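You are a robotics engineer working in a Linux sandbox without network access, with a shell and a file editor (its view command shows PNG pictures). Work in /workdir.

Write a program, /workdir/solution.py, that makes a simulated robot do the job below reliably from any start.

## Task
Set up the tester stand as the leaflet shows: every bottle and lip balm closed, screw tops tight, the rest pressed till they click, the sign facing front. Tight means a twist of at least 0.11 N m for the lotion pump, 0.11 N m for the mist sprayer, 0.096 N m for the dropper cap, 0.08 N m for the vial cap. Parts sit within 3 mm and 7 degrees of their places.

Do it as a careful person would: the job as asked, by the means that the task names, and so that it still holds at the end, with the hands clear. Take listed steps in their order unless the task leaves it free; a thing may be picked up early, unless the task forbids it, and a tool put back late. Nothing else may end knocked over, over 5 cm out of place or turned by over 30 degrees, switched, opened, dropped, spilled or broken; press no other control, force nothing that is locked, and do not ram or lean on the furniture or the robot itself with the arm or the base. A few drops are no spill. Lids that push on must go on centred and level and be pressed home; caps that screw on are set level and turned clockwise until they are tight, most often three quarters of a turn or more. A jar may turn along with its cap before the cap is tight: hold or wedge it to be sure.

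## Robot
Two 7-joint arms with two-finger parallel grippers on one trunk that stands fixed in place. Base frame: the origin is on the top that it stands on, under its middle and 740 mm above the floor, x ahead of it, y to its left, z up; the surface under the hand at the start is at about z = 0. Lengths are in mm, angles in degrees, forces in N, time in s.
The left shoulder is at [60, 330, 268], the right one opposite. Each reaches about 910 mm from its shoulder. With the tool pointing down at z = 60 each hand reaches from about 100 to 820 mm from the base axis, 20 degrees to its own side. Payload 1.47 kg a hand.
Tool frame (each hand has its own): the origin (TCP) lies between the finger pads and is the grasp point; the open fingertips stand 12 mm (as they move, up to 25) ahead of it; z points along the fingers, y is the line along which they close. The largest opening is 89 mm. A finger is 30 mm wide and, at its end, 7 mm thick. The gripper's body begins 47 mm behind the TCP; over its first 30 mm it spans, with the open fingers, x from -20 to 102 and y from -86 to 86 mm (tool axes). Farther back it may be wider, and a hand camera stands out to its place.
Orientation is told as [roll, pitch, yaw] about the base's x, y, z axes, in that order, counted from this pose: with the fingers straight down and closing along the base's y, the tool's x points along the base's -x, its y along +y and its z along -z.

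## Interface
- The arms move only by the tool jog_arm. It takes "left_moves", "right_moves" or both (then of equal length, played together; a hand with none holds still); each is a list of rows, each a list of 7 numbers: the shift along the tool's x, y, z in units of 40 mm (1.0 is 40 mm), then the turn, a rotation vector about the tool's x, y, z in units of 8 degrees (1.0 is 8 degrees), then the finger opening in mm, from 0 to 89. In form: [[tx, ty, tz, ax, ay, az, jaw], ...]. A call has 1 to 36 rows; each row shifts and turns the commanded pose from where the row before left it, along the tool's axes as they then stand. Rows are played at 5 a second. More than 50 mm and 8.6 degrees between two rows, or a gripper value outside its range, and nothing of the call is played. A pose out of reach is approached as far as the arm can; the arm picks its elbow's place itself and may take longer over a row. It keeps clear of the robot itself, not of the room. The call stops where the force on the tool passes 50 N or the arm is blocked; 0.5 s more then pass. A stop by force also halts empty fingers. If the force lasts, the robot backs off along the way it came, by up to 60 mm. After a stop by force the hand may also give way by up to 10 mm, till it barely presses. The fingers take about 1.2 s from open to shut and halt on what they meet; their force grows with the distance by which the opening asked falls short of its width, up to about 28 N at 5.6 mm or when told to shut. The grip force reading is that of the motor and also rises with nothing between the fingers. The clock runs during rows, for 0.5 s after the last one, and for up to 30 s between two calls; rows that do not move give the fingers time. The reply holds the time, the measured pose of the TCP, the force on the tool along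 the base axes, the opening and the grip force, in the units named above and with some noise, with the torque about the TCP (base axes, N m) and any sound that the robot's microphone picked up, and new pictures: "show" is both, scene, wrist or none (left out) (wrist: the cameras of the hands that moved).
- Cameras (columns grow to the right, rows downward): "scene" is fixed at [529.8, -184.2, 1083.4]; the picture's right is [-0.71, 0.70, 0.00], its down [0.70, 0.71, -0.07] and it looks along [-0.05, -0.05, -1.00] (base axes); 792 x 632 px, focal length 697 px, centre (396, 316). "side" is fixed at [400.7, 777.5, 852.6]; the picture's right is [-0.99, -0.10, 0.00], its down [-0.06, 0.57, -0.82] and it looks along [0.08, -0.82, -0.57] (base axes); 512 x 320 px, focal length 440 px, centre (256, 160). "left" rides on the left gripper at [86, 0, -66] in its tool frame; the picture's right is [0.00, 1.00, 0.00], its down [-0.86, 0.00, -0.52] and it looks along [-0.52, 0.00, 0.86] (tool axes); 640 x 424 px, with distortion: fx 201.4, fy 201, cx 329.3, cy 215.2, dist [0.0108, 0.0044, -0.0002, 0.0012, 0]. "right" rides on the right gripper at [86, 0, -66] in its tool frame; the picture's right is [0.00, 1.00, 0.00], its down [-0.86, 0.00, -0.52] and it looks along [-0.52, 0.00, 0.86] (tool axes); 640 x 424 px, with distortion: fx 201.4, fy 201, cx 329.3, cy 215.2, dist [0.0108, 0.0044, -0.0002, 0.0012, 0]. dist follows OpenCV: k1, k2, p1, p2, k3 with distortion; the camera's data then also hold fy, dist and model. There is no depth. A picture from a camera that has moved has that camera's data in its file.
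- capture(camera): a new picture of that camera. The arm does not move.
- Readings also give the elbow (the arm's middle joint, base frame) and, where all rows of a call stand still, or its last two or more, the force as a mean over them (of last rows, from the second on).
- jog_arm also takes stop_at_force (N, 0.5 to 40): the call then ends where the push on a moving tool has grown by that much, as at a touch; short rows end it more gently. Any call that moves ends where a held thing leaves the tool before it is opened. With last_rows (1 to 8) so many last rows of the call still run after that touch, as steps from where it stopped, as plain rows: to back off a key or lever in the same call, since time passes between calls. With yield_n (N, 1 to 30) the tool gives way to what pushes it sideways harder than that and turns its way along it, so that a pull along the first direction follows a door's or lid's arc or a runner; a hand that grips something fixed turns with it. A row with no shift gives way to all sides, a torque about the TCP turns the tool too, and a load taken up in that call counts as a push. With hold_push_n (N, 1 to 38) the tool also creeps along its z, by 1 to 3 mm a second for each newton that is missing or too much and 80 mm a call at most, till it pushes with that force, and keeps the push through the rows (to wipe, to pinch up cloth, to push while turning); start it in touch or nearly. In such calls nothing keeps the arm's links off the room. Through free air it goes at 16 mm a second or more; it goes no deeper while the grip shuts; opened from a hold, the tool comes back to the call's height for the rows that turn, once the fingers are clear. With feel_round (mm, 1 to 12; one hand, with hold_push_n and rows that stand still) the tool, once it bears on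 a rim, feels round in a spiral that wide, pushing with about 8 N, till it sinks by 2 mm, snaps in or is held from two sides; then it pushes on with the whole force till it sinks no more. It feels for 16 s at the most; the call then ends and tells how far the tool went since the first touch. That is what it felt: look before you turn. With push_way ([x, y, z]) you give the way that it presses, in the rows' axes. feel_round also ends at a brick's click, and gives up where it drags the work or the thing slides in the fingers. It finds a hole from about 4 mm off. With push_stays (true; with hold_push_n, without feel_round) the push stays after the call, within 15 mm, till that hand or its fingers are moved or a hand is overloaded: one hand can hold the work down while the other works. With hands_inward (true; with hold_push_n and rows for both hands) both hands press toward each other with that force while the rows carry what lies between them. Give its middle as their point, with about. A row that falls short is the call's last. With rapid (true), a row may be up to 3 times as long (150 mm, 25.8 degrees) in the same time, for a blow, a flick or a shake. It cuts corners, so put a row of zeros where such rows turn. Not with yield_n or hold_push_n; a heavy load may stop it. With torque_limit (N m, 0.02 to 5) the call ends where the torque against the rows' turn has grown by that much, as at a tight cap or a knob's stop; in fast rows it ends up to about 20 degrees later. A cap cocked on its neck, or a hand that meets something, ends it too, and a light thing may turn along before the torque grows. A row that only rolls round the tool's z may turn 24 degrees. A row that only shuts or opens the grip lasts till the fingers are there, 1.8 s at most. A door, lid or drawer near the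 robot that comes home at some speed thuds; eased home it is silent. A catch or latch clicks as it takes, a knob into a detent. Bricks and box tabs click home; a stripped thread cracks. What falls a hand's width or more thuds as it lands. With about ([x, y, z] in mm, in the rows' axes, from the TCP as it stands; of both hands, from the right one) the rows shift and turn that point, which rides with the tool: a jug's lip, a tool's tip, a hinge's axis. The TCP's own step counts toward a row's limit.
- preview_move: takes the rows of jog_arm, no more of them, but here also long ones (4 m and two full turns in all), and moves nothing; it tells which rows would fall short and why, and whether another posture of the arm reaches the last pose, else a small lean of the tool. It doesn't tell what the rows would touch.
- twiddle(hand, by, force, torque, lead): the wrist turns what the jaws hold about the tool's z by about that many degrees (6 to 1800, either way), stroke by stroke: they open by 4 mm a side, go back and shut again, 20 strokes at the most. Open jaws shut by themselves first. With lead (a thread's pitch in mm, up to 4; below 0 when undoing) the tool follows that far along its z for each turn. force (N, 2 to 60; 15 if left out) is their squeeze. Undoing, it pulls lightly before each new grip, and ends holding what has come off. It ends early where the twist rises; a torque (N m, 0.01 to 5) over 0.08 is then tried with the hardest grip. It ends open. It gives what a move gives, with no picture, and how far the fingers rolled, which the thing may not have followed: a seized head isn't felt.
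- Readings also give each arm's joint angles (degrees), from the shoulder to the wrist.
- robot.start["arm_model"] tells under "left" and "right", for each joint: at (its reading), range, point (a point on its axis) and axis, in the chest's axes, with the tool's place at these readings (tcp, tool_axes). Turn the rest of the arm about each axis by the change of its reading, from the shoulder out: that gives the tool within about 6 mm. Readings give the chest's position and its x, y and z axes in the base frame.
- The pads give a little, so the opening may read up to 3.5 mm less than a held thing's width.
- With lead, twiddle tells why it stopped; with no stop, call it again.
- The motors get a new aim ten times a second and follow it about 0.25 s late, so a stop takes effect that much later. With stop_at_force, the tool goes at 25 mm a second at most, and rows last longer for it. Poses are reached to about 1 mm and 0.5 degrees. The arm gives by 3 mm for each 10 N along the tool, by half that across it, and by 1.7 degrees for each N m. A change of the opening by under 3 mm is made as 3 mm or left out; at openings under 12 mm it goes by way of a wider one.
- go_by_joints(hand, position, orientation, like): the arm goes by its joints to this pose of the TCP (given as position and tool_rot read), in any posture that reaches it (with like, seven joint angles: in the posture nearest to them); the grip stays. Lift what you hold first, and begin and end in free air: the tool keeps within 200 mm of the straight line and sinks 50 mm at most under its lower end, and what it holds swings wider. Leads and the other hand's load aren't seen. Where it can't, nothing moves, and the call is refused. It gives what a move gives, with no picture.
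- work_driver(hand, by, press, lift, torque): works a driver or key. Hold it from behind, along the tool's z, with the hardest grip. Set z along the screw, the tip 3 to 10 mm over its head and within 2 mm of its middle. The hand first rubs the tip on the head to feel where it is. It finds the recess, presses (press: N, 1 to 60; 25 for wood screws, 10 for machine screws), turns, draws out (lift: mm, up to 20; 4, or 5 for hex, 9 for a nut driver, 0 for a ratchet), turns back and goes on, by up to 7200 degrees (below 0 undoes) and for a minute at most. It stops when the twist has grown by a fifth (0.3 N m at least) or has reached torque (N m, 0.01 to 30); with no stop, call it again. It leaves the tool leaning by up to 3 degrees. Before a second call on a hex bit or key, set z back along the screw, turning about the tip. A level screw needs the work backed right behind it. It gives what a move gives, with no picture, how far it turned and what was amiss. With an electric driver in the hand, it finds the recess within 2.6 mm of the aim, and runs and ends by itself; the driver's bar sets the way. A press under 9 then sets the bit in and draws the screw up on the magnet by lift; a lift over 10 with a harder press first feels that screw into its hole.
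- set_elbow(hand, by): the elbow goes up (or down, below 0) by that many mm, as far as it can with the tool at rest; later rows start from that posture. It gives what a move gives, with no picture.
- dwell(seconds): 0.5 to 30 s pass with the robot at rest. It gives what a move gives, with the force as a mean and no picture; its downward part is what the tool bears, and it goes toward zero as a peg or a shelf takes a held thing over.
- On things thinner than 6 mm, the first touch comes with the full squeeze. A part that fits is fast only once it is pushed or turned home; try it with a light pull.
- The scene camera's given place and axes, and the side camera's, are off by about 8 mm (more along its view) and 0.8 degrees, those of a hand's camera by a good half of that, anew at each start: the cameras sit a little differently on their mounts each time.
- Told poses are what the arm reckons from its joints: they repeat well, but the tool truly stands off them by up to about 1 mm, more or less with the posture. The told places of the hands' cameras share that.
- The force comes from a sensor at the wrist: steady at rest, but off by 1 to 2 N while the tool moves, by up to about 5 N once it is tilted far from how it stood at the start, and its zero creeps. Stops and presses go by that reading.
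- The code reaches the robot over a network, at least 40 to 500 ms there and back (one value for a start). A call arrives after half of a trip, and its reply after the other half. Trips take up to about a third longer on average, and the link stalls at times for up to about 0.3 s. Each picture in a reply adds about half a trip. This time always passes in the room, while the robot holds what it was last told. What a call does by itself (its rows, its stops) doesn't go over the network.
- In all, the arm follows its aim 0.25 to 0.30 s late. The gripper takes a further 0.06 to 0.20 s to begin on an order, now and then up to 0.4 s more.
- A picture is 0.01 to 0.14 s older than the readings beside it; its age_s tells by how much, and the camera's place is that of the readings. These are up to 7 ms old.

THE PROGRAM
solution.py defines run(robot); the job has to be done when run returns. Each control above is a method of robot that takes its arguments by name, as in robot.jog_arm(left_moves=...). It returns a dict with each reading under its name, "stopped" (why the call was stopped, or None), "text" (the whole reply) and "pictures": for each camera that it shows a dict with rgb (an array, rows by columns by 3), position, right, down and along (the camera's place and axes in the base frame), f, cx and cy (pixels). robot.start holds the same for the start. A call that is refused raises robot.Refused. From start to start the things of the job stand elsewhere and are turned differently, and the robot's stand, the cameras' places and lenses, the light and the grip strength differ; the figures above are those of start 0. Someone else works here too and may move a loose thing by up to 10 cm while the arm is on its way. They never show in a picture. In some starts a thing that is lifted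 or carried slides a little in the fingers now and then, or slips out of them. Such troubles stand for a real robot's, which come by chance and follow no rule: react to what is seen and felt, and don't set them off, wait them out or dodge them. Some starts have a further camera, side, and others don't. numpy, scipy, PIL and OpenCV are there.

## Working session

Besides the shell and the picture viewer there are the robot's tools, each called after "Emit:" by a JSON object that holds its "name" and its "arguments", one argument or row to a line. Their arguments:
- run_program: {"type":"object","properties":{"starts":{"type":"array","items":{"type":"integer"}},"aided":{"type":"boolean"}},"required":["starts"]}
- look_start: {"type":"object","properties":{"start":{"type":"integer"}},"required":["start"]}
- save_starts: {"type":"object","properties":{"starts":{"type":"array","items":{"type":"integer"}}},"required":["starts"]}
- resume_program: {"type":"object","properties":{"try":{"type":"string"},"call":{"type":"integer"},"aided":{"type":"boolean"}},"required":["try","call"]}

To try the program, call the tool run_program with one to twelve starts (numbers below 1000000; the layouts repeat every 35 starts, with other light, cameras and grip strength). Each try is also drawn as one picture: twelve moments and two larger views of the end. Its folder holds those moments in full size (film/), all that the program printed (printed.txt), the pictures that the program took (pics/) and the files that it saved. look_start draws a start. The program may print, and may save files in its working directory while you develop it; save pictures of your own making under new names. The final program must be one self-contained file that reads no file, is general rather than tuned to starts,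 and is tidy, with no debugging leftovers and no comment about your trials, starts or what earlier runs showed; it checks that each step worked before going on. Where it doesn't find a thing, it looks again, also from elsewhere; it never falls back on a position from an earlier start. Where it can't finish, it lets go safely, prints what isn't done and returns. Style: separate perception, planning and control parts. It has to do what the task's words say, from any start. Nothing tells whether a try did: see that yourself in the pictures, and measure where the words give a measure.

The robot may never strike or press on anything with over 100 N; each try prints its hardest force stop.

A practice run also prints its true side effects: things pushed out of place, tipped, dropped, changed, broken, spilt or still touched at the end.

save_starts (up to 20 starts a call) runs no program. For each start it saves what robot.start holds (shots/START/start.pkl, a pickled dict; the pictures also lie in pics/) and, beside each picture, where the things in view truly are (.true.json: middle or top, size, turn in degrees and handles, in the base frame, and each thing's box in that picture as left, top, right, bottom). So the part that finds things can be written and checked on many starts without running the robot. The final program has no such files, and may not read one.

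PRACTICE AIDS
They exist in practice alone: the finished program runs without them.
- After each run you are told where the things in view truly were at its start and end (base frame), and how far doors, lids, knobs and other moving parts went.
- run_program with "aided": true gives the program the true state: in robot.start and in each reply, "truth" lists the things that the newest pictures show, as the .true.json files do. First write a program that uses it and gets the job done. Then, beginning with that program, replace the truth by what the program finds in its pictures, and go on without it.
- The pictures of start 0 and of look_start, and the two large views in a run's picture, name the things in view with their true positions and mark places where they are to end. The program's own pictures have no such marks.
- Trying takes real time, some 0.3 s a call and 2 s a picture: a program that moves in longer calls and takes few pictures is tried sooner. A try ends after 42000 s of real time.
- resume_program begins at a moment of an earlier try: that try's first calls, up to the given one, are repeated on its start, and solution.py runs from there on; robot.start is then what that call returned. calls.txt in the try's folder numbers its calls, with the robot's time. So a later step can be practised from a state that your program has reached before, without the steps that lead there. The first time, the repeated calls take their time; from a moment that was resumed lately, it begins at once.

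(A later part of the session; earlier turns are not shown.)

```bash
cd /workdir/dev; cat src/f_control.py src/h_skills.py
```

```text
from e_planning import *
# ======================================================================================================================
# CONTROL: one hand
# ======================================================================================================================


class Hand:
    """Commands for one arm and its gripper, their latest readings, and what the fingers hold."""

    ROW_SHIFT, ROW_TURN, MOST_ROWS = 40.0, 8.0, 36
    GIVE = np.array([0.25, 0.25, 0.62])          # mm by which the arm gives for each newton
    SPLAY = 0.35                                 # mm that a pushing tool strays outward for each mm that it gives

    def __init__(self, robot, side):
        self.robot, self.side, self.arm = robot, side, Arm(side)
        self.reading = {**robot.start, "stopped": None}
        self.jaw = min(self.width, WIDEST)
        self.lens = np.zeros(len(LENS_SPREAD))
        self.held, self.hold = None, None        # a part's kind, and its pose in the tool frame
        self.strain = np.zeros(3)                # how far the commanded pose has been pushed past the true one
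        self.rise_to = None                      # the height of free air, while the hand is down among things
        self.clicks = 0

    def read(self, name):
        return np.array(self.reading[f"{self.side}_{name}"], float)

    @property
    def pose(self):
        axes = Rotation.from_euler("xyz", self.read("tool_rot"), degrees=True).as_matrix() @ tool_axes(180.0, 0.0)
        return make_pose(axes, self.read("position"))

    @property
    def height(self):
        return self.read("position")[2]

    @property
    def joints(self):
        return self.read("joint angles")

    @property
    def force(self):
        return self.read("contact_force")

    @property
    def width(self):
        return float(self.read("grip_width"))

    @property
    def opening(self):
        return round(self.width)

    @property
    def stopped(self):
        return self.reading["stopped"]

    @property
    def load(self):
        return carry(self.hold, self.held.skin(8)) if self.held else NO_LOAD

    def grips(self, kind):
        return -3.6 < self.width - kind.width < 1.5 and "left the tool" not in (self.stopped or "")

    def play(self, poses, jaw=None, rest=0, **options):
        """Jogs through the poses, one row each, and then rests for some rows."""
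        self.jaw = self.jaw if jaw is None else float(np.clip(jaw, 0, WIDEST))
        rows, last = [], self.pose
        for pose in poses:
            step = np.linalg.inv(last) @ pose
            swing = Rotation.from_matrix(step[:3, :3]).as_rotvec(degrees=True)
            rows.append([*(step[:3, 3] / self.ROW_SHIFT).tolist(), *(swing / self.ROW_TURN).tolist(), self.jaw])
            last = pose
        rows += [[0.0] * 6 + [self.jaw]] * rest
        self.reading = self.robot.jog_arm(**{f"{self.side}_moves": rows}, **options)
        heard = self.reading["text"].partition("heard:")[2].partition("\n")[0]
        self.clicks += "snap" in heard or "click" in heard
        if self.stopped:
            self.strain = np.zeros(3)

    def move(self, pose, jaw=None, pace=30.0, rest=0, **options):
        """Goes straight to a pose, at most pace mm a row."""
        distance, angle = apart(self.pose, pose)
        count = min(int(max(distance / pace, angle / self.ROW_TURN)) + 1, self.MOST_ROWS - rest)
        self.play(between(self.pose, pose, count), jaw, rest, **options)

    def glide(self, pose, **options):
        """Goes straight to a pose through what should be free air."""
        self.move(pose, **options)
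        if self.stopped or apart(self.pose, pose)[0] > 4:
            raise Trouble(f"the {self.side} hand did not get where it was sent ({self.stopped or 'it fell short'})")

    def feel_down(self, pose, pace=0.7, force=3.0):
        """Creeps towards a pose till it touches something. Returns by how much it stayed above the pose."""
        self.move(pose, pace=pace, stop_at_force=force)
        return self.height - pose[2, 3]

    def roll(self, by, lead=0.0, pace=8.0, **options):
        """Turns the tool about its own axis, following a thread with that lead. Returns how far it turned."""
        start, angles = self.pose, steps(0, by, max(pace, abs(by) / self.MOST_ROWS + 0.01))[1:]
        self.play(start @ upright(UP * lead * angles[:, None] / 360, angles), **options)
        return by / 2 + wrap(azimuth(start[:3, :3].T @ self.pose[:3, 0]) - by / 2)

    def bear_down(self, force, tare):
        """Corrects the push, so that it is straight down and of that force; tare is the force read with no push."""
        shift = (self.force - tare - UP * force) * self.GIVE
        shift += self.SPLAY * shift[2] * unit((self.pose[:3, 3] - self.arm.shoulder) * [1, 1, 0])
        self.strain = self.strain + shift
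        self.move(shifted(self.pose, shift), pace=3.0, rest=3)

    def ease_off(self):
        if self.strain.any():
            strain, self.strain = self.strain, np.zeros(3)
            self.move(shifted(self.pose, -strain), pace=10.0, rest=1)

    def set_jaw(self, opening):
        if abs(opening - self.jaw) >= 3:
            self.play([], opening, rest=1)

    def rise(self):
        """Goes straight up into free air."""
        self.ease_off()
        if self.rise_to is not None and self.rise_to > self.height + 2:
            self.move(shifted(self.pose, UP * (self.rise_to - self.height)))
        self.rise_to = None

    def swing_to(self, joints):
        """Swings the joints to a posture; in two halves, if the robot refuses the whole. Returns whether it got there."""
        pose = self.arm.tool(joints)
        angles = roll_pitch_yaw(pose[:3, :3] @ tool_axes(180.0, 0.0).T)
        try:
            self.reading = self.robot.go_by_joints(hand=self.side, position=pose[:3, 3].tolist(),
                                                   orientation=angles.tolist(), like=joints.tolist())
        except self.robot.Refused:
            if np.abs(joints - self.joints).max() > 20:
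                return self.swing_to((self.joints + joints) / 2) and self.swing_to(joints)
            self.arm.refused.append(joints)
            return False
        if self.stopped:
            raise Trouble(f"the {self.side} arm was stopped on its way ({self.stopped})")
        return True

    def swing(self, postures):
        return all(map(self.swing_to, postures))


# ======================================================================================================================
# CONTROL: both arms in free air
# ======================================================================================================================


class Rig:
    """The two hands and the world that they move in. One hand works while the other is parked."""

    PARKING = {"left": ((560, -380, 250), (600, -300, 300)), "right": ((-40, 130, 300), (-120, 100, 320))}

    def __init__(self, robot):
        self.robot, self.world = robot, None
        self.hands = self.left, self.right = Hand(robot, "left"), Hand(robot, "right")
        self.parked = set()

    def other(self, hand):
        return self.left if hand is self.right else self.right

    def room(self, hand, without=(), extra=(), **more):
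        other = self.other(hand)
        return Room(self.world, [*self.world.others(*without), *extra], other.arm.balls(other.joints), **more)

    def as_view(self, camera, picture):
        """A picture that was taken just now, with the parts of the robot that hide things in it."""
        screens = Screens()
        for hand in self.hands:
            screens += arm_screens(hand.arm, hand.joints, with_hand=hand.side != camera)
            if hand.held:
                screens += part_screens(hand.held, hand.pose @ hand.hold, -1.0)
        for hand in self.hands:
            if hand.side == camera:
                return View(picture, hand.lens, screens + hand_screens(hand.pose, hand.width), hand.pose, hand.width)
        return View(picture, np.zeros(len(LENS_SPREAD)), screens)

    def view(self, camera):
        return self.as_view(camera, self.robot.capture(camera=camera)["pictures"][camera])

    def travel(self, hand, joints, room=None):
        """Swings an arm to a posture, around all that is in the way."""
        hand.rise()
        self.parked.discard(hand.side)
        room = room or self.room(hand)
        for _ in range(3):
            way = route(hand.arm, room, hand.joints, joints, hand.opening, hand.load)
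            if way is None:
                break
            if hand.swing(way):
                return
        raise Trouble(f"the {hand.side} arm finds no free way")

    def approach(self, hand, stroke):
        """Brings a hand to the top of a stroke."""
        if not hand.held:
            hand.rise()
            hand.set_jaw(stroke.opening)
        self.travel(hand, stroke.joints)
        hand.rise_to = stroke.high[2, 3]

    def park(self, hand):
        if hand.side not in self.parked:
            hand.rise()
            room = self.room(hand)
            joints = plan_rest(hand.arm, room, hand.joints, carry(self.world.stand, self.PARKING[hand.side]))
            if joints is None:
                raise Trouble(f"there is no room to park the {hand.side} arm")
            self.travel(hand, joints, room)
            self.parked.add(hand.side)
from g_scout import *
# ======================================================================================================================
# CONTROL: taking, setting, screwing and pressing
# ======================================================================================================================


class Skills:
    """What a hand does with one part. Each skill checks its own result and raises Trouble where that is amiss."""

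    NEAR = 28.0                                  # the height above a grip from which the last look is taken
    LEAD, TURNING_PUSH, HARDEST_PRESS = 3.0, 17.0, 42.0

    def __init__(self, rig):
        self.rig = rig

    @property
    def world(self):
        return self.rig.world

    def sight(self, views, name):
        """Corrects a loose part's pose from new views, and makes sure that it has not been moved away.

        The last view counts most, since the arm's own errors are there the most like those at the grip.
        """
        world, kind, screens = self.world, KINDS[name], world_screens(self.world, name)
        spread = spread_of(kind, world.parts[name])
        fit = fit_part(views, kind, world.parts[name], screens, spread)
        last = fit_part(views[-1:], kind, fit.pose, screens, np.minimum(spread / 2, 0.6), reaches=(2.0, 1.3))
        print("SIGHT", name, f"{fit.share:.2f} {last.share:.2f} n{last.count} d{fit.doubt:.2f}", carry(last.pose, UP * kind.middle) - world.middle(name))  # DEBUG
        if last.count > 15 and last.share < 0.35:
            raise Trouble(f"the {name} is no longer where it was")
        world.parts[name] = last.pose

    def grip_pose(self, name, transfer):
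        """Where the tool has to be to take a part as planned, now that its pose is known better."""
        kind, pose = KINDS[name], self.world.parts[name]
        low = tool_for(transfer.pick.low, transfer.hold, pose, keep_heading=kind.length > 0)
        return shifted(low, UP * max(floor_at(self.world, kind, pose) - pad_bottom(low, kind.width), 0))

    def pick(self, hand, name, transfer):
        rig, world, kind, stroke = self.rig, self.world, KINDS[name], transfer.pick
        rig.approach(hand, stroke)
        views = [rig.view(hand.side)]
        self.sight(views, name)
        hand.glide(shifted(self.grip_pose(name, transfer), UP * self.NEAR))
        views.append(rig.view(hand.side))
        self.sight(views, name)
        low = self.grip_pose(name, transfer)
        if not np.isfinite(rig.room(hand, handled=name).hand_cost(shifted(low, UP * 0.5)[None], stroke.opening)[0]):
            raise Trouble(f"there is no room for the fingers at the {name}")
        hand.glide(shifted(low, UP * (self.NEAR - 6)))
        if hand.feel_down(low, pace=3.0, force=4.0) > 2.5:
            raise Trouble(f"the fingers met something on their way down to the {name}")
        hand.set_jaw(0)
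        if not hand.grips(kind):
            width = hand.width
            hand.set_jaw(stroke.opening)
            raise Trouble(f"the fingers closed to {width:.0f} mm where the {name} should be")
        source = world.parts.pop(name)
        hand.held, hand.hold = kind, between_jaws(kind, np.linalg.inv(hand.pose) @ source)
        hand.rise()
        self.measure_hold(hand, [rig.view(hand.side)], TAKEN_LYING_SPREAD if is_lying(source) else TAKEN_STANDING_SPREAD)

    def check_grip(self, hand):
        """Makes sure that the part is still between the fingers; if not, it is sought below them first."""
        if not hand.grips(hand.held):
            kind, below, hand.held = hand.held, hand.pose[:3, 3], None
            below[2] = self.world.ground(below) + kind.width / 2
            self.world.parts[kind.name] = along(below - [kind.middle, 0, 0], direction(0.0))
            self.world.missing.add(kind.name)
            raise Trouble(f"the {kind.name} slipped out of the fingers")

    def measure_hold(self, hand, views, spread=CARRIED_SPREAD):
        self.check_grip(hand)
        fit = fit_hold([view.in_tool_frame() for view in views], hand.held, hand.hold, spread)
        print("HOLD", f"{fit.share:.2f} n{fit.count} d{fit.doubt:.2f}", carry(fit.pose, UP * hand.held.middle) - carry(hand.hold, UP * hand.held.middle), f"{angle_between(fit.pose[:3, 2], hand.hold[:3, 2]):.1f}")  # DEBUG
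        hand.hold = fit.pose

    def check_way_up(self, hand, views):
        """A clear cover shows only when it is upright which of its ends is the closed one."""
        gain = top_is_closed([view.in_tool_frame() for view in views], hand.held, hand.hold)
        print("WAYUP", f"{gain:.3f}")  # DEBUG
        if gain < 0:
            hand.hold = hand.hold @ make_pose(turn(1, 180.0), UP * hand.held.height)
            raise Trouble(f"the {hand.held.name} is held upside down")

    def let_go(self, hand, opening):
        """Opens the fingers on a part that rests on something, and withdraws."""
        self.world.parts[hand.held.name] = hand.pose @ hand.hold
        hand.held = None
        hand.set_jaw(opening)
        hand.rise()

    def lay_down(self, hand, stroke, pose):
        """Leaves the held part loose, at about that pose."""
        kind = hand.held
        self.rig.approach(hand, stroke)
        self.check_grip(hand)
        low = tool_for(stroke.low, hand.hold, pose, keep_heading=kind.length > 0)
        hand.move(shifted(low, UP * 12), pace=5.0, stop_at_force=4.0)
        if not hand.stopped:
            hand.feel_down(shifted(low, -UP * 5))
        self.let_go(hand, stroke.opening)

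    def aim(self, hand, stroke):
        """Looks past the held part at its place. Returns the tool pose that sets it there."""
        rig, world, kind = self.rig, self.world, hand.held
        low = tool_for(stroke.low, hand.hold, resting_place(world, kind.name), keep_heading=kind.length > 0)
        depth = entry_depth(kind)
        rim = carry(resting_place(world, kind.name), ring(kind.width / 2, depth, 12))

        def screens_at(pose):
            return (hand_screens(pose, hand.width) + part_screens(kind, pose @ hand.hold) + world_screens(world, kind.on))

        views = []
        for pose in plan_peeks(hand.arm, rig.room(hand), hand.joints, shifted(low, UP * (depth + 8)), hand.opening,
                               hand.load, rim, screens_at):
            hand.glide(pose)
            views.append(rig.view(hand.side))
        self.measure_hold(hand, views)
        if kind.clear:
            self.check_way_up(hand, views)
        if kind.on:
            self.measure_seated(views, kind.on)
        else:
            self.measure_stand(views)
        return tool_for(low, hand.hold, resting_place(world, kind.name), keep_heading=kind.length > 0)

    def measure_stand(self, views):
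        stand, share = fit_stand(views, self.world.stand, world_screens(self.world))
        print("STAND", f"{share:.2f}", stand[:3, 3] - self.world.stand[:3, 3])  # DEBUG
        if share < 0.3:
            raise Trouble("the stand is not where it was")
        self.world.stand = stand

    def measure_seated(self, views, name):
        fit = fit_seated(views, self.world, name)
        print("SEATED", name, f"{fit.share:.2f} n{fit.count} d{fit.doubt:.2f}", fit.pose[:3, 3] - self.world.parts[name][:3, 3], carry(np.linalg.inv(self.world.stand), fit.pose[:3, 3]))  # DEBUG
        if fit.share < 0.3:
            raise Trouble(f"the {name} is not seen in its place")
        self.world.parts[name] = fit.pose

    def insert(self, hand, low):
        """Lowers the held part till it rests in its place. Where it meets a rim, it tries again a little to the side."""
        kind = hand.held
        depth, slack = entry_depth(kind), max(0.45 * engagement(kind), 2.5)
        hand.glide(shifted(low, UP * (depth + 6)))
        for offset in np.vstack([np.zeros(3), ring(0.9, 0, 6)[[0, 3, 1, 4, 2, 5]], ring(1.8, 0, 10)]):
            aim = shifted(low, turn(2, azimuth(low[:3, 1]) + 90) @ offset)
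            if offset.any():
                hand.glide(shifted(aim, UP * (hand.height - low[2, 3] + 2.5)), pace=2.0)
            if hand.height - low[2, 3] > 20:
                hand.feel_down(shifted(aim, UP * 18), pace=1.8)
            if not hand.stopped:
                hand.feel_down(shifted(aim, -UP * 6))
            self.check_grip(hand)
            gap = hand.height - low[2, 3]
            print("INSERT", kind.name, offset, f"gap {gap:.1f} foot {(hand.pose @ hand.hold)[2, 3]:.1f}")  # DEBUG
            if not hand.stopped:
                raise Trouble(f"the {kind.name} found nothing to rest on")
            if gap < slack:
                return
        raise Trouble(f"the {kind.name} does not go into its place")

    def set_in_place(self, hand, stroke):
        rig, world, kind, name = self.rig, self.world, hand.held, hand.held.name
        rig.approach(hand, stroke)
        self.check_grip(hand)
        low = self.aim(hand, stroke)
        if (pad_bottom(low, kind.width) < resting_place(world, name)[2, 3] + kind.reach - 2.5
                or not np.isfinite(rig.room(hand).hand_cost(shifted(low, UP * 2.5)[None], stroke.opening)[0])):
            raise Trouble(f"the {name} has shifted too far in the fingers")
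        clicks = hand.clicks
        self.insert(hand, low)
        self.let_go(hand, stroke.opening)
        world.parts[name] = resting_place(world, name)
        world.seated.add(name)
        if hand.clicks > clicks and not kind.twist or not kind.on:
            self.mark_closed(name)
        try:
            self.measure_seated([rig.view(hand.side)], name)
        except Trouble:
            self.mark_lost(name)
            raise

    def mark_closed(self, name):
        self.world.parts[name] = shifted(self.world.parts[name], -UP * KINDS[name].travel)
        self.world.closed.add(name)

    def mark_lost(self, name):
        self.world.seated.discard(name)
        self.world.closed.discard(name)
        self.world.missing.add(name)

    def come_over(self, hand, name, stroke):
        """Brings the empty hand over a part in the stand. Returns the stroke's low pose, corrected by a look."""
        before = self.world.parts[name][:3, 3]
        self.rig.approach(hand, stroke)
        hand.glide(shifted(stroke.low, UP * self.NEAR))
        self.measure_seated([self.rig.view(hand.side)], name)
        return shifted(stroke.low, (self.world.parts[name][:3, 3] - before) * [1, 1, 0])

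    def screw(self, hand, name):
        """Turns a top till the twist is well over what it needs, pushing down so that its bottle stays put."""
        kind, world = KINDS[name], self.world
        stroke, arc = plan_turning(hand.arm, self.rig.room(hand, handled=name), kind, world.parts[name], hand.joints)
        low, turned = self.come_over(hand, name, stroke), 0.0
        hand.glide(shifted(low, UP * (self.NEAR - 4)))
        if hand.feel_down(low, pace=3.0, force=4.0) > 2.5:
            raise Trouble(f"the fingers met something on their way down to the {name}")
        while turned < 1300:
            tare = hand.force
            hand.set_jaw(0)
            if not hand.grips(kind):
                raise Trouble(f"the fingers do not find the {name}")
            push = self.TURNING_PUSH + 5 * (turned > 850)
            for share in (0.6, 1.0):
                hand.bear_down(share * push, tare)
            turned += hand.roll(arc, self.LEAD, pace=6.0, torque_limit=1.5 * kind.twist)
            tight = bool(hand.stopped)
            hand.ease_off()
            print("SCREW", name, round(turned), f"sunk {low[2, 3] - hand.height:.1f}", tight)  # DEBUG
            hand.set_jaw(stroke.opening)
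            if tight:
                hand.rise()
                return self.mark_closed(name)
            hand.glide(shifted(low, -UP * min(self.LEAD * turned / 360, kind.travel)) @ upright(np.zeros(3), arc / 2))
            hand.glide(shifted(low, -UP * min(self.LEAD * turned / 360, kind.travel)))
        raise Trouble(f"the {name} does not get tight")

    def press(self, hand, name):
        """Presses a top with the shut fingertips, harder and harder, till it clicks."""
        kind, world = KINDS[name], self.world
        stroke = plan_pressing(hand.arm, self.rig.room(hand, [name]), kind, world.parts[name], hand.joints)
        low = self.come_over(hand, name, stroke)
        hand.glide(shifted(low, UP * 6), rest=2)
        tare, clicks = hand.force, hand.clicks
        first = hand.feel_down(shifted(low, -UP * 8)) - 8
        if not hand.stopped:
            self.mark_lost(name)
            raise Trouble(f"the fingertips do not find the {name}")
        for force in np.arange(10.0, self.HARDEST_PRESS + 1, 8.0):
            if hand.clicks == clicks:
                hand.bear_down(force, tare)
        hand.ease_off()
        hand.move(shifted(low, UP * (first + 1)))  # DEBUG
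        last = hand.feel_down(shifted(low, -UP * 10)) - 10  # DEBUG
        print("PRESS", name, f"first {first:.1f} last {last:.1f} top {hand.height - fingertip(0):.1f}", hand.clicks - clicks)  # DEBUG
        hand.rise()
        if hand.clicks == clicks:
            raise Trouble(f"the {name} does not click")
        self.mark_closed(name)
```

```bash
cd /workdir/dev; cat src/i_job.py src/d4_judge.py src/d2_parts.py
```

```text
from h_skills import *
# ======================================================================================================================
# THE JOB
# ======================================================================================================================


class Job:
    """The leaflet's steps, in its order."""

    TRIES, AWKWARD = 5, 20.0

    def __init__(self, robot):
        self.rig = Rig(robot)
        self.scout, self.skills = Scout(self.rig), Skills(self.rig)
        self.way_back = None                     # the stroke and the pose with which the held part was taken

    @property
    def world(self):
        return self.rig.world

    def plan(self, name, source):
        """How the right hand would take a part from source to its place."""
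        hand = self.rig.right
        room = self.rig.room(hand, [name], [(name, source), (name, resting_place(self.world, name))], handled=name)
        return plan_setting(hand.arm, room, name, hand.joints, source)

    def cost_onward(self, name, pose):
        transfer = self.plan(name, pose)
        return transfer.cost if transfer else np.inf

    def take(self, hand, name, transfer):
        d = lambda st: (round(azimuth(st.low[:3, 0]) - 135), round(np.degrees(np.arcsin(st.low[2, 0]))), st.opening, round(float(st.cost), 1))  # DEBUG
        print("PLAN", name, f"{transfer.cost:.1f}", hand.side, transfer.hold[:3, 3], d(transfer.pick), d(transfer.place))  # DEBUG
        self.way_back = transfer.pick, self.world.parts[name]
        self.skills.pick(hand, name, transfer)

    def stage(self, hand, name, limit):
        """Moves a part to where, and turns it to how, it is easier to take. Returns False if that costs over limit."""
        world, kind, source = self.world, KINDS[name], self.world.parts[name]
        self.rig.park(self.rig.other(hand))
        room = self.rig.room(hand, handled=name)
        found = best_leaving(world, name, world.middle(name),
                             lambda pose: plan_transfer(hand.arm, room, kind, hand.joints, source, pose,
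                                                        floor_at(world, kind, pose)),
                             lambda pose: self.cost_onward(name, pose))
        if not found or found[0].cost > limit:
            return False
        transfer, pose = found
        self.take(hand, name, transfer)
        self.skills.lay_down(hand, transfer.place, pose)
        return True

    def fetch_and_set(self, name):
        rig = self.rig
        for _ in range(3):
            self.scout.locate(rig.right, name)
            transfer = self.plan(name, self.world.parts[name])
            cost = transfer.cost if transfer else np.inf
            if cost < self.AWKWARD or not (self.stage(rig.right, name, cost - 3) or self.stage(rig.left, name, cost - 8)):
                break
            transfer = None
        if not transfer:
            raise Trouble(f"no way is found to bring the {name} to its place")
        rig.park(rig.left)
        self.take(rig.right, name, transfer)
        self.skills.set_in_place(rig.right, transfer.place)

    def put_down(self, hand):
        """Leaves what a hand holds where it is best taken up again; else where it came from."""
        world, kind = self.world, hand.held
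        self.skills.check_grip(hand)
        hand.rise()
        room = self.rig.room(hand)
        found = None if kind.length else best_leaving(
            world, kind.name, hand.pose[:3, 3],
            lambda pose: plan_placing(hand.arm, room, kind, hand.joints, hand.hold, pose, floor_at(world, kind, pose)),
            lambda pose: min(self.cost_onward(kind.name, pose), 60))
        self.skills.lay_down(hand, *(found or self.way_back))

    def let_go_safely(self):
        """Puts down what a hand holds, and brings both hands into free air."""
        for hand in self.rig.hands:
            hand.ease_off()
            try:
                if hand.held:
                    self.put_down(hand)
            except Trouble as trouble:
                print(f"Putting down: {trouble}.")
            if not hand.held and hand.rise_to is not None and hand.jaw == 0 and hand.width > 5:
                hand.set_jaw(hand.width + 9)
            hand.rise()

    def do_step(self, name):
        world, kind, hand = self.world, KINDS[name], self.rig.right
        for _ in range(self.TRIES):
            if name in world.closed or kind.on and kind.on not in world.closed:
                return
            try:
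                print("STEP", name)  # DEBUG
                if name not in world.seated:
                    self.fetch_and_set(name)
                if name not in world.closed:
                    (self.skills.screw if kind.twist else self.skills.press)(hand, name)
            except Trouble as trouble:
                print(f"Trouble: {trouble}.")
                self.let_go_safely()
                if any(hand.held for hand in self.rig.hands):
                    raise

    def carry_out(self):
        self.scout.survey()
        for name in KINDS:
            self.do_step(name)
        self.rig.park(self.rig.right)


def run(robot):
    job = Job(robot)
    try:
        job.carry_out()
    except (Trouble, robot.Refused) as trouble:
        print(f"Giving up: {trouble}.")
        job.let_go_safely()
    undone = [name for name in KINDS if not job.world or name not in job.world.closed]
    print("Not done: " + ", ".join(undone) + "." if undone else "The stand is set up.")
from d3_search import *
# ======================================================================================================================
# PERCEPTION: keeping track of the parts
# ======================================================================================================================

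# How far a pose may be off, along and about the part's own axes; the x of a lying part is upright.
STANDING_SPREAD = np.array([3, 3, 0.4, 0.4, 0.4, 0.1])
LYING_SPREAD = np.array([0.4, 3, 3, 6, 0.8, 0.1])
PROPPED_SPREAD = np.array([2, 3, 3, 6, 6, 0.1])
SIGN_SPREAD = np.array([3, 3, 0.4, 1.5, 0.3, 2])
SEATED_SPREAD = np.array([1.5, 1.5, 0.4, 0.7, 0.7, 0.1])
TAKEN_STANDING_SPREAD = np.array([0.8, 0.5, 0.3, 0.5, 0.4, 0.3])
TAKEN_LYING_SPREAD = np.array([0.3, 0.5, 1.0, 0.5, 1.0, 0.3])
CARRIED_SPREAD = np.array([0.25, 0.3, 1.5, 0.3, 0.3, 0.3])
SLIPPED_SPREAD = np.array([2, 0.5, 3, 0.5, 4, 0.3])


def is_lying(pose):
    return abs(pose[2, 2]) < 0.95


def spread_of(kind, pose):
    return SIGN_SPREAD if kind.length else LYING_SPREAD if is_lying(pose) else STANDING_SPREAD


def flipped(kind, pose):
    """The pose of a part that fills the same space the other way round."""
    return along(carry(pose, UP * kind.height), -pose[:3, 2])


def shade_of_end(views, kind, pose, screens):
    """How bright the end face at a part's foot looks beside its side; None if no view shows that end."""
    found = []
    face = carry(pose, np.vstack([ring(radius, 0, 10) for radius in (2, 4.5)]))
    for view in views:
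        if angle_between(view.eye - pose[:3, 3], -pose[:3, 2]) < 72 and view.sees(face, screens).mean() > 0.7:
            side = view.project(carry(pose, kind.skin(3)))
            green = view.tones()[..., 1]
            found.append(np.median(sample(green, view.project(face))) - np.percentile(sample(green, side), 70))
    return np.mean(found) if found else None


def mouth_to_foot(views, kind, pose, screens):
    """The pose of a shiny cap, turned round if need be so that its foot is the end that shows a dark bore."""
    poses = [pose, flipped(kind, pose)]
    tones = [shade_of_end(views, kind, each, screens) for each in poses]
    return poses[int(np.argmin([-0.55 if tone is None else tone for tone in tones]))]


def fit_lying(views, world, kind, pose, screens):
    """Fits a lying part: on one of its flanks, unless the edges say clearly that it is propped up by something."""
    middle, heading = carry(pose, UP * kind.middle), azimuth(pose[:3, 2])
    short, fits = kind.height < 35, []
    slides = [(0, 0, z, 0, 0, 0) for z in ((0, -2, 2) if short else (0, -3, 3, -6, 6))]
    for slant, height in kind.flanks:
        if short or abs(slant - angle_between(pose[:3, 2], UP)) < 25:
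            axis = direction(heading, 90 - slant)
            flat = along(np.r_[middle[:2], world.ground(middle) + height] - axis * kind.middle, axis)
            fits.append(best_fit(views, kind, flat, screens, LYING_SPREAD, slides))
    pitches = [(0, 0, 0, 0, angle, 0) for angle in ((0, -20, 20) if short else (0,))]
    propped = best_fit(views, kind, pose, screens, PROPPED_SPREAD, pitches)
    return max(*fits, replace(propped, share=propped.share - 0.12), key=lambda fit: fit.share) if fits else propped


def exact_pose(views, world, sighting):
    """A sighted part's pose from its edges, with the question settled which end is which."""
    kind, pose = sighting.kind, sighting.pose
    screens = world_screens(world, kind.name)
    if not is_lying(pose):
        return fit_part(views, kind, pose, screens, STANDING_SPREAD).pose
    fit = fit_lying(views, world, kind, pose, screens)
    if kind.clear:
        reverse = kind.name in world.parts and world.parts[kind.name][:3, 2] @ fit.pose[:3, 2] < 0
        return flipped(kind, fit.pose) if reverse else fit.pose
    if kind.paints[0][1] == "silver":
        return mouth_to_foot(views, kind, fit.pose, screens)
    if kind.height < 35:
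        fit = max(fit, fit_lying(views, world, kind, flipped(kind, pose), screens), key=lambda each: each.share)
    return fit.pose


def take_stock(views, world, wanted=(), centre=None, radius=np.inf):
    """Brings the poses of the loose parts up to date, and searches afresh for the wanted ones and the missing ones."""
    loose = [name for name in KINDS if name not in world.seated and name != "sign"]
    search = Search(views, world, world.others(*loose), centre, radius)
    found, unsure = {}, [name for name in loose if name in world.parts and name not in wanted]
    for _ in range(2):
        for name in unsure:
            sighting = search.climb(KINDS[name], world.middle(name), world.parts[name][:3, 2])
            if sighting.plausible:
                found[name] = sighting
                search.explain(sighting.kind, sighting.pose)
        unsure = [name for name in unsure if name not in found]
    for name in unsure:
        there = search.sighting(KINDS[name], world.middle(name), world.parts[name][:3, 2])
        if there.area > 2 * sprite(there.kind, False)[2].min() and there.score < 0:
            world.missing.add(name)
    moved_away = {name: sighting for name, sighting in found.items() if sighting.score > 1.5 * sighting.area
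                  and np.linalg.norm(sighting.middle - world.middle(name)) > 5}
    fresh = search.find([name for name in loose if name in (*wanted, *world.missing) and name not in found])
    fresh = {name: s for name, s in fresh.items() if name in wanted or s.score > 1.5 * s.area}
    world.missing = (world.missing | set(wanted)) - {*found, *fresh}
    world.parts.update({name: sighting.pose for name, sighting in fresh.items() if name not in world.parts})
    for name, sighting in {**moved_away, **fresh}.items():
        world.parts[name] = exact_pose(views, world, sighting)


def sign_pose(views, world, pose):
    """The sign's pose from its edges, or None if it is not about where it was thought to be."""
    fit = best_fit(views, KINDS["sign"], pose, world_screens(world, "sign"), SIGN_SPREAD,
                   [(0, y, 0, 0, 0, 0) for y in (0, -2.5, 2.5)])
    return fit.pose if fit.share > 0.4 else None


def between_jaws(kind, local):
    """How a part, given in the tool frame, lies once the jaws have centred it."""
    middle, axis = carry(local, UP * kind.middle) * [1, 0, 1], unit(local[:3, 2] * [1, 0, 1])
    across = np.array([0, np.sign(local[1, 1]) if kind.length else 1.0, 0])
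    return make_pose(np.c_[np.cross(across, axis), across, axis], middle - axis * kind.middle)


def fit_hold(views, kind, hold, spread):
    """Fits a held part's pose to views in the tool frame. If it is clearly not as thought, it has slid or swung."""
    fit = fit_part(views, kind, hold, Screens(), spread)
    if fit.share < 0.6:
        swing = min(10.0, 500 / max(kind.height, kind.length))
        slips = [(x, 0, z, 0, lean, 0) for x in (-4, 0, 4) for z in (-8, -4, 0, 4, 8) for lean in (-swing, 0, swing)]
        rival = best_fit(views, kind, hold, Screens(), SLIPPED_SPREAD, slips)
        fit = rival if rival.share > fit.share + 0.25 else fit
    return fit


def top_is_closed(views, kind, pose):
    """How much more an upright clear cover's top catches the light than its foot, as its closed end does."""
    gains = []
    for view in views:
        green, discs = view.tones()[..., 1], []
        for level in (kind.height, 0.0):
            points = carry(pose, np.vstack([ring(share * kind.width / 2, level, 16) for share in (0.3, 0.55, 0.75)]))
            discs.append(sample(green, view.project(points[view.sees(points)])))
        if min(map(len, discs)) > 12:
            gains.append(np.median(discs[0]) - np.median(discs[1]))
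    return np.mean(gains) if gains else 0.0


def fit_seated(views, world, name):
    """Fits the pose of a part in the stand, together with what it sits on."""
    names, raised = [name], 0.0 if name in world.closed else KINDS[name].travel
    while KINDS[names[-1]].on:
        names.append(KINDS[names[-1]].on)
    fit = fit_part(views, stack(name, raised), world.parts[name], world_screens(world, *names), SEATED_SPREAD)
    return replace(fit, pose=make_pose(world.stand[:3, :3], fit.pose[:3, 3]) if KINDS[name].length == 0 else fit.pose)
from d_vision import *
# ======================================================================================================================
# PERCEPTION: the exact pose of a part, from its edges
# ======================================================================================================================

STOUTNESS_SPREAD = 0.25


def part_screens(kind, pose, shrink=0.0):
    if kind.length:
        return Screens([(pose, (-kind.length / 2 + shrink, -kind.width / 2 + shrink, shrink),
                         (kind.length / 2 - shrink, kind.width / 2 - shrink, kind.height - shrink))])
    return Screens(rods=[(*carry(pose, [UP * (z0 + shrink), UP * (z1 - shrink)]), min(r0, r1) - shrink)
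                         for (z0, r0), (z1, r1) in zip(kind.profile, kind.profile[1:]) if z1 - z0 > 1.5])


def part_outline(kind, pose, eye, spacing):
    """Points and tangents, in the part's frame, on the edges that it shows to a camera at eye."""
    eye = carry(np.linalg.inv(pose), eye)
    if kind.length:
        half, face = kind.length / 2, np.sign(eye[1]) * kind.width / 2
        sides = [line_outline((x, face, 14), (x, face, kind.height), 3 * spacing) for x in (-half, half)]
        ends = [line_outline((x, -1, kind.height), (x, 1, kind.height), spacing / 3) for x in (-half, half)]
        return joined([*sides, *ends, rectangle_outline(-half, half, -face, face, kind.height, 3 * spacing)])
    edges = [circle_outline(UP * z, radius, int(2 * np.pi * radius / spacing) + 4) for z, radius in kind.rims]
    for (z0, r0), (z1, r1) in zip(kind.profile, kind.profile[1:]):
        cosine = (r0 + (r1 - r0) * (eye[2] - z0) / (z1 - z0)) / np.hypot(*eye[:2]) if z1 - z0 > 2 else 1
        if abs(cosine) < 0.98:
            spokes = direction(azimuth(eye) + np.degrees(np.arccos(cosine)) * np.array([-1, 1]))
            edges += [line_outline(spoke * r0 + UP * z0, spoke * r1 + UP * z1, spacing) for spoke in spokes]
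    points, tangents = joined(edges)
    shown = ~part_screens(kind, np.eye(4), 0.3).hide(eye, points)
    return points[shown], tangents[shown]


def nudged(kind, pose, change):
    """A part's pose after a shift and a turn (a rotation vector in degrees) about its middle, along its own axes."""
    middle = UP * kind.middle
    axes = cv2.Rodrigues(np.radians(change[3:]))[0]
    return pose @ make_pose(axes, middle + change[:3] - axes @ middle)


@dataclass
class Fit:
    pose: np.ndarray
    share: float                                 # of the edges in view that lie where the pose puts them
    count: int                                   # of edge points in view
    doubt: float                                 # standard error of the part's middle, mm


def fit_part(views, kind, pose, screens, spread, reaches=(3.0, 2.0, 1.3)):
    """Fits a part's pose to the edges in the pictures. Spread tells how far it may be off, along its own axes.

    Blur and glare make a part look a little stouter or slimmer; that is fitted too, lest it be taken for distance.
    """
    x, spread = np.zeros(7), np.r_[spread, 0.0 if kind.length else STOUTNESS_SPREAD] + 1e-3

    def residuals(change):
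        stouter = [(view, points + change[6] * unit(points * [1, 1, 0]), *edges) for view, points, *edges in matches]
        return misfit(stouter, nudged(kind, pose, change[:6]))

    for reach in reaches:
        now, matches, looked = nudged(kind, pose, x[:6]), [], 0
        for view in views:
            pixel = np.linalg.norm(view.eye - carry(now, UP * kind.middle)) / view.focal[0]
            points, tangents = part_outline(kind, now, view.eye, 2 * pixel)
            seen = view.sees(carry(now, points), screens)
            matches.append(match_edges(view, now, points[seen], tangents[seen], reach, FAINTEST_EDGE))
            looked += seen.sum()
        x, information = settle(residuals, x, 0.4 * reach, lambda change: 2 * change / spread, rounds=2)
    doubt = 2 * np.sqrt(np.linalg.eigvalsh(np.linalg.inv(information)[:3, :3])[-1])
    return Fit(nudged(kind, pose, x[:6]), np.sum(np.abs(residuals(x)) < 0.7) / max(looked, 1), looked, doubt)


def best_fit(views, kind, pose, screens, spread, changes):
    """Fits a part from several changes of a pose, and returns the fit that most edges agree with."""
    fits = [fit_part(views, kind, nudged(kind, pose, np.array(change, float)), screens, spread) for change in changes]
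    return max(fits, key=lambda fit: fit.share)


def world_screens(world, *without):
    """Everything on the bench but the named parts."""
    return sum((part_screens(KINDS[name], pose) for name, pose in world.others(*without)), bench_screens(world))
```

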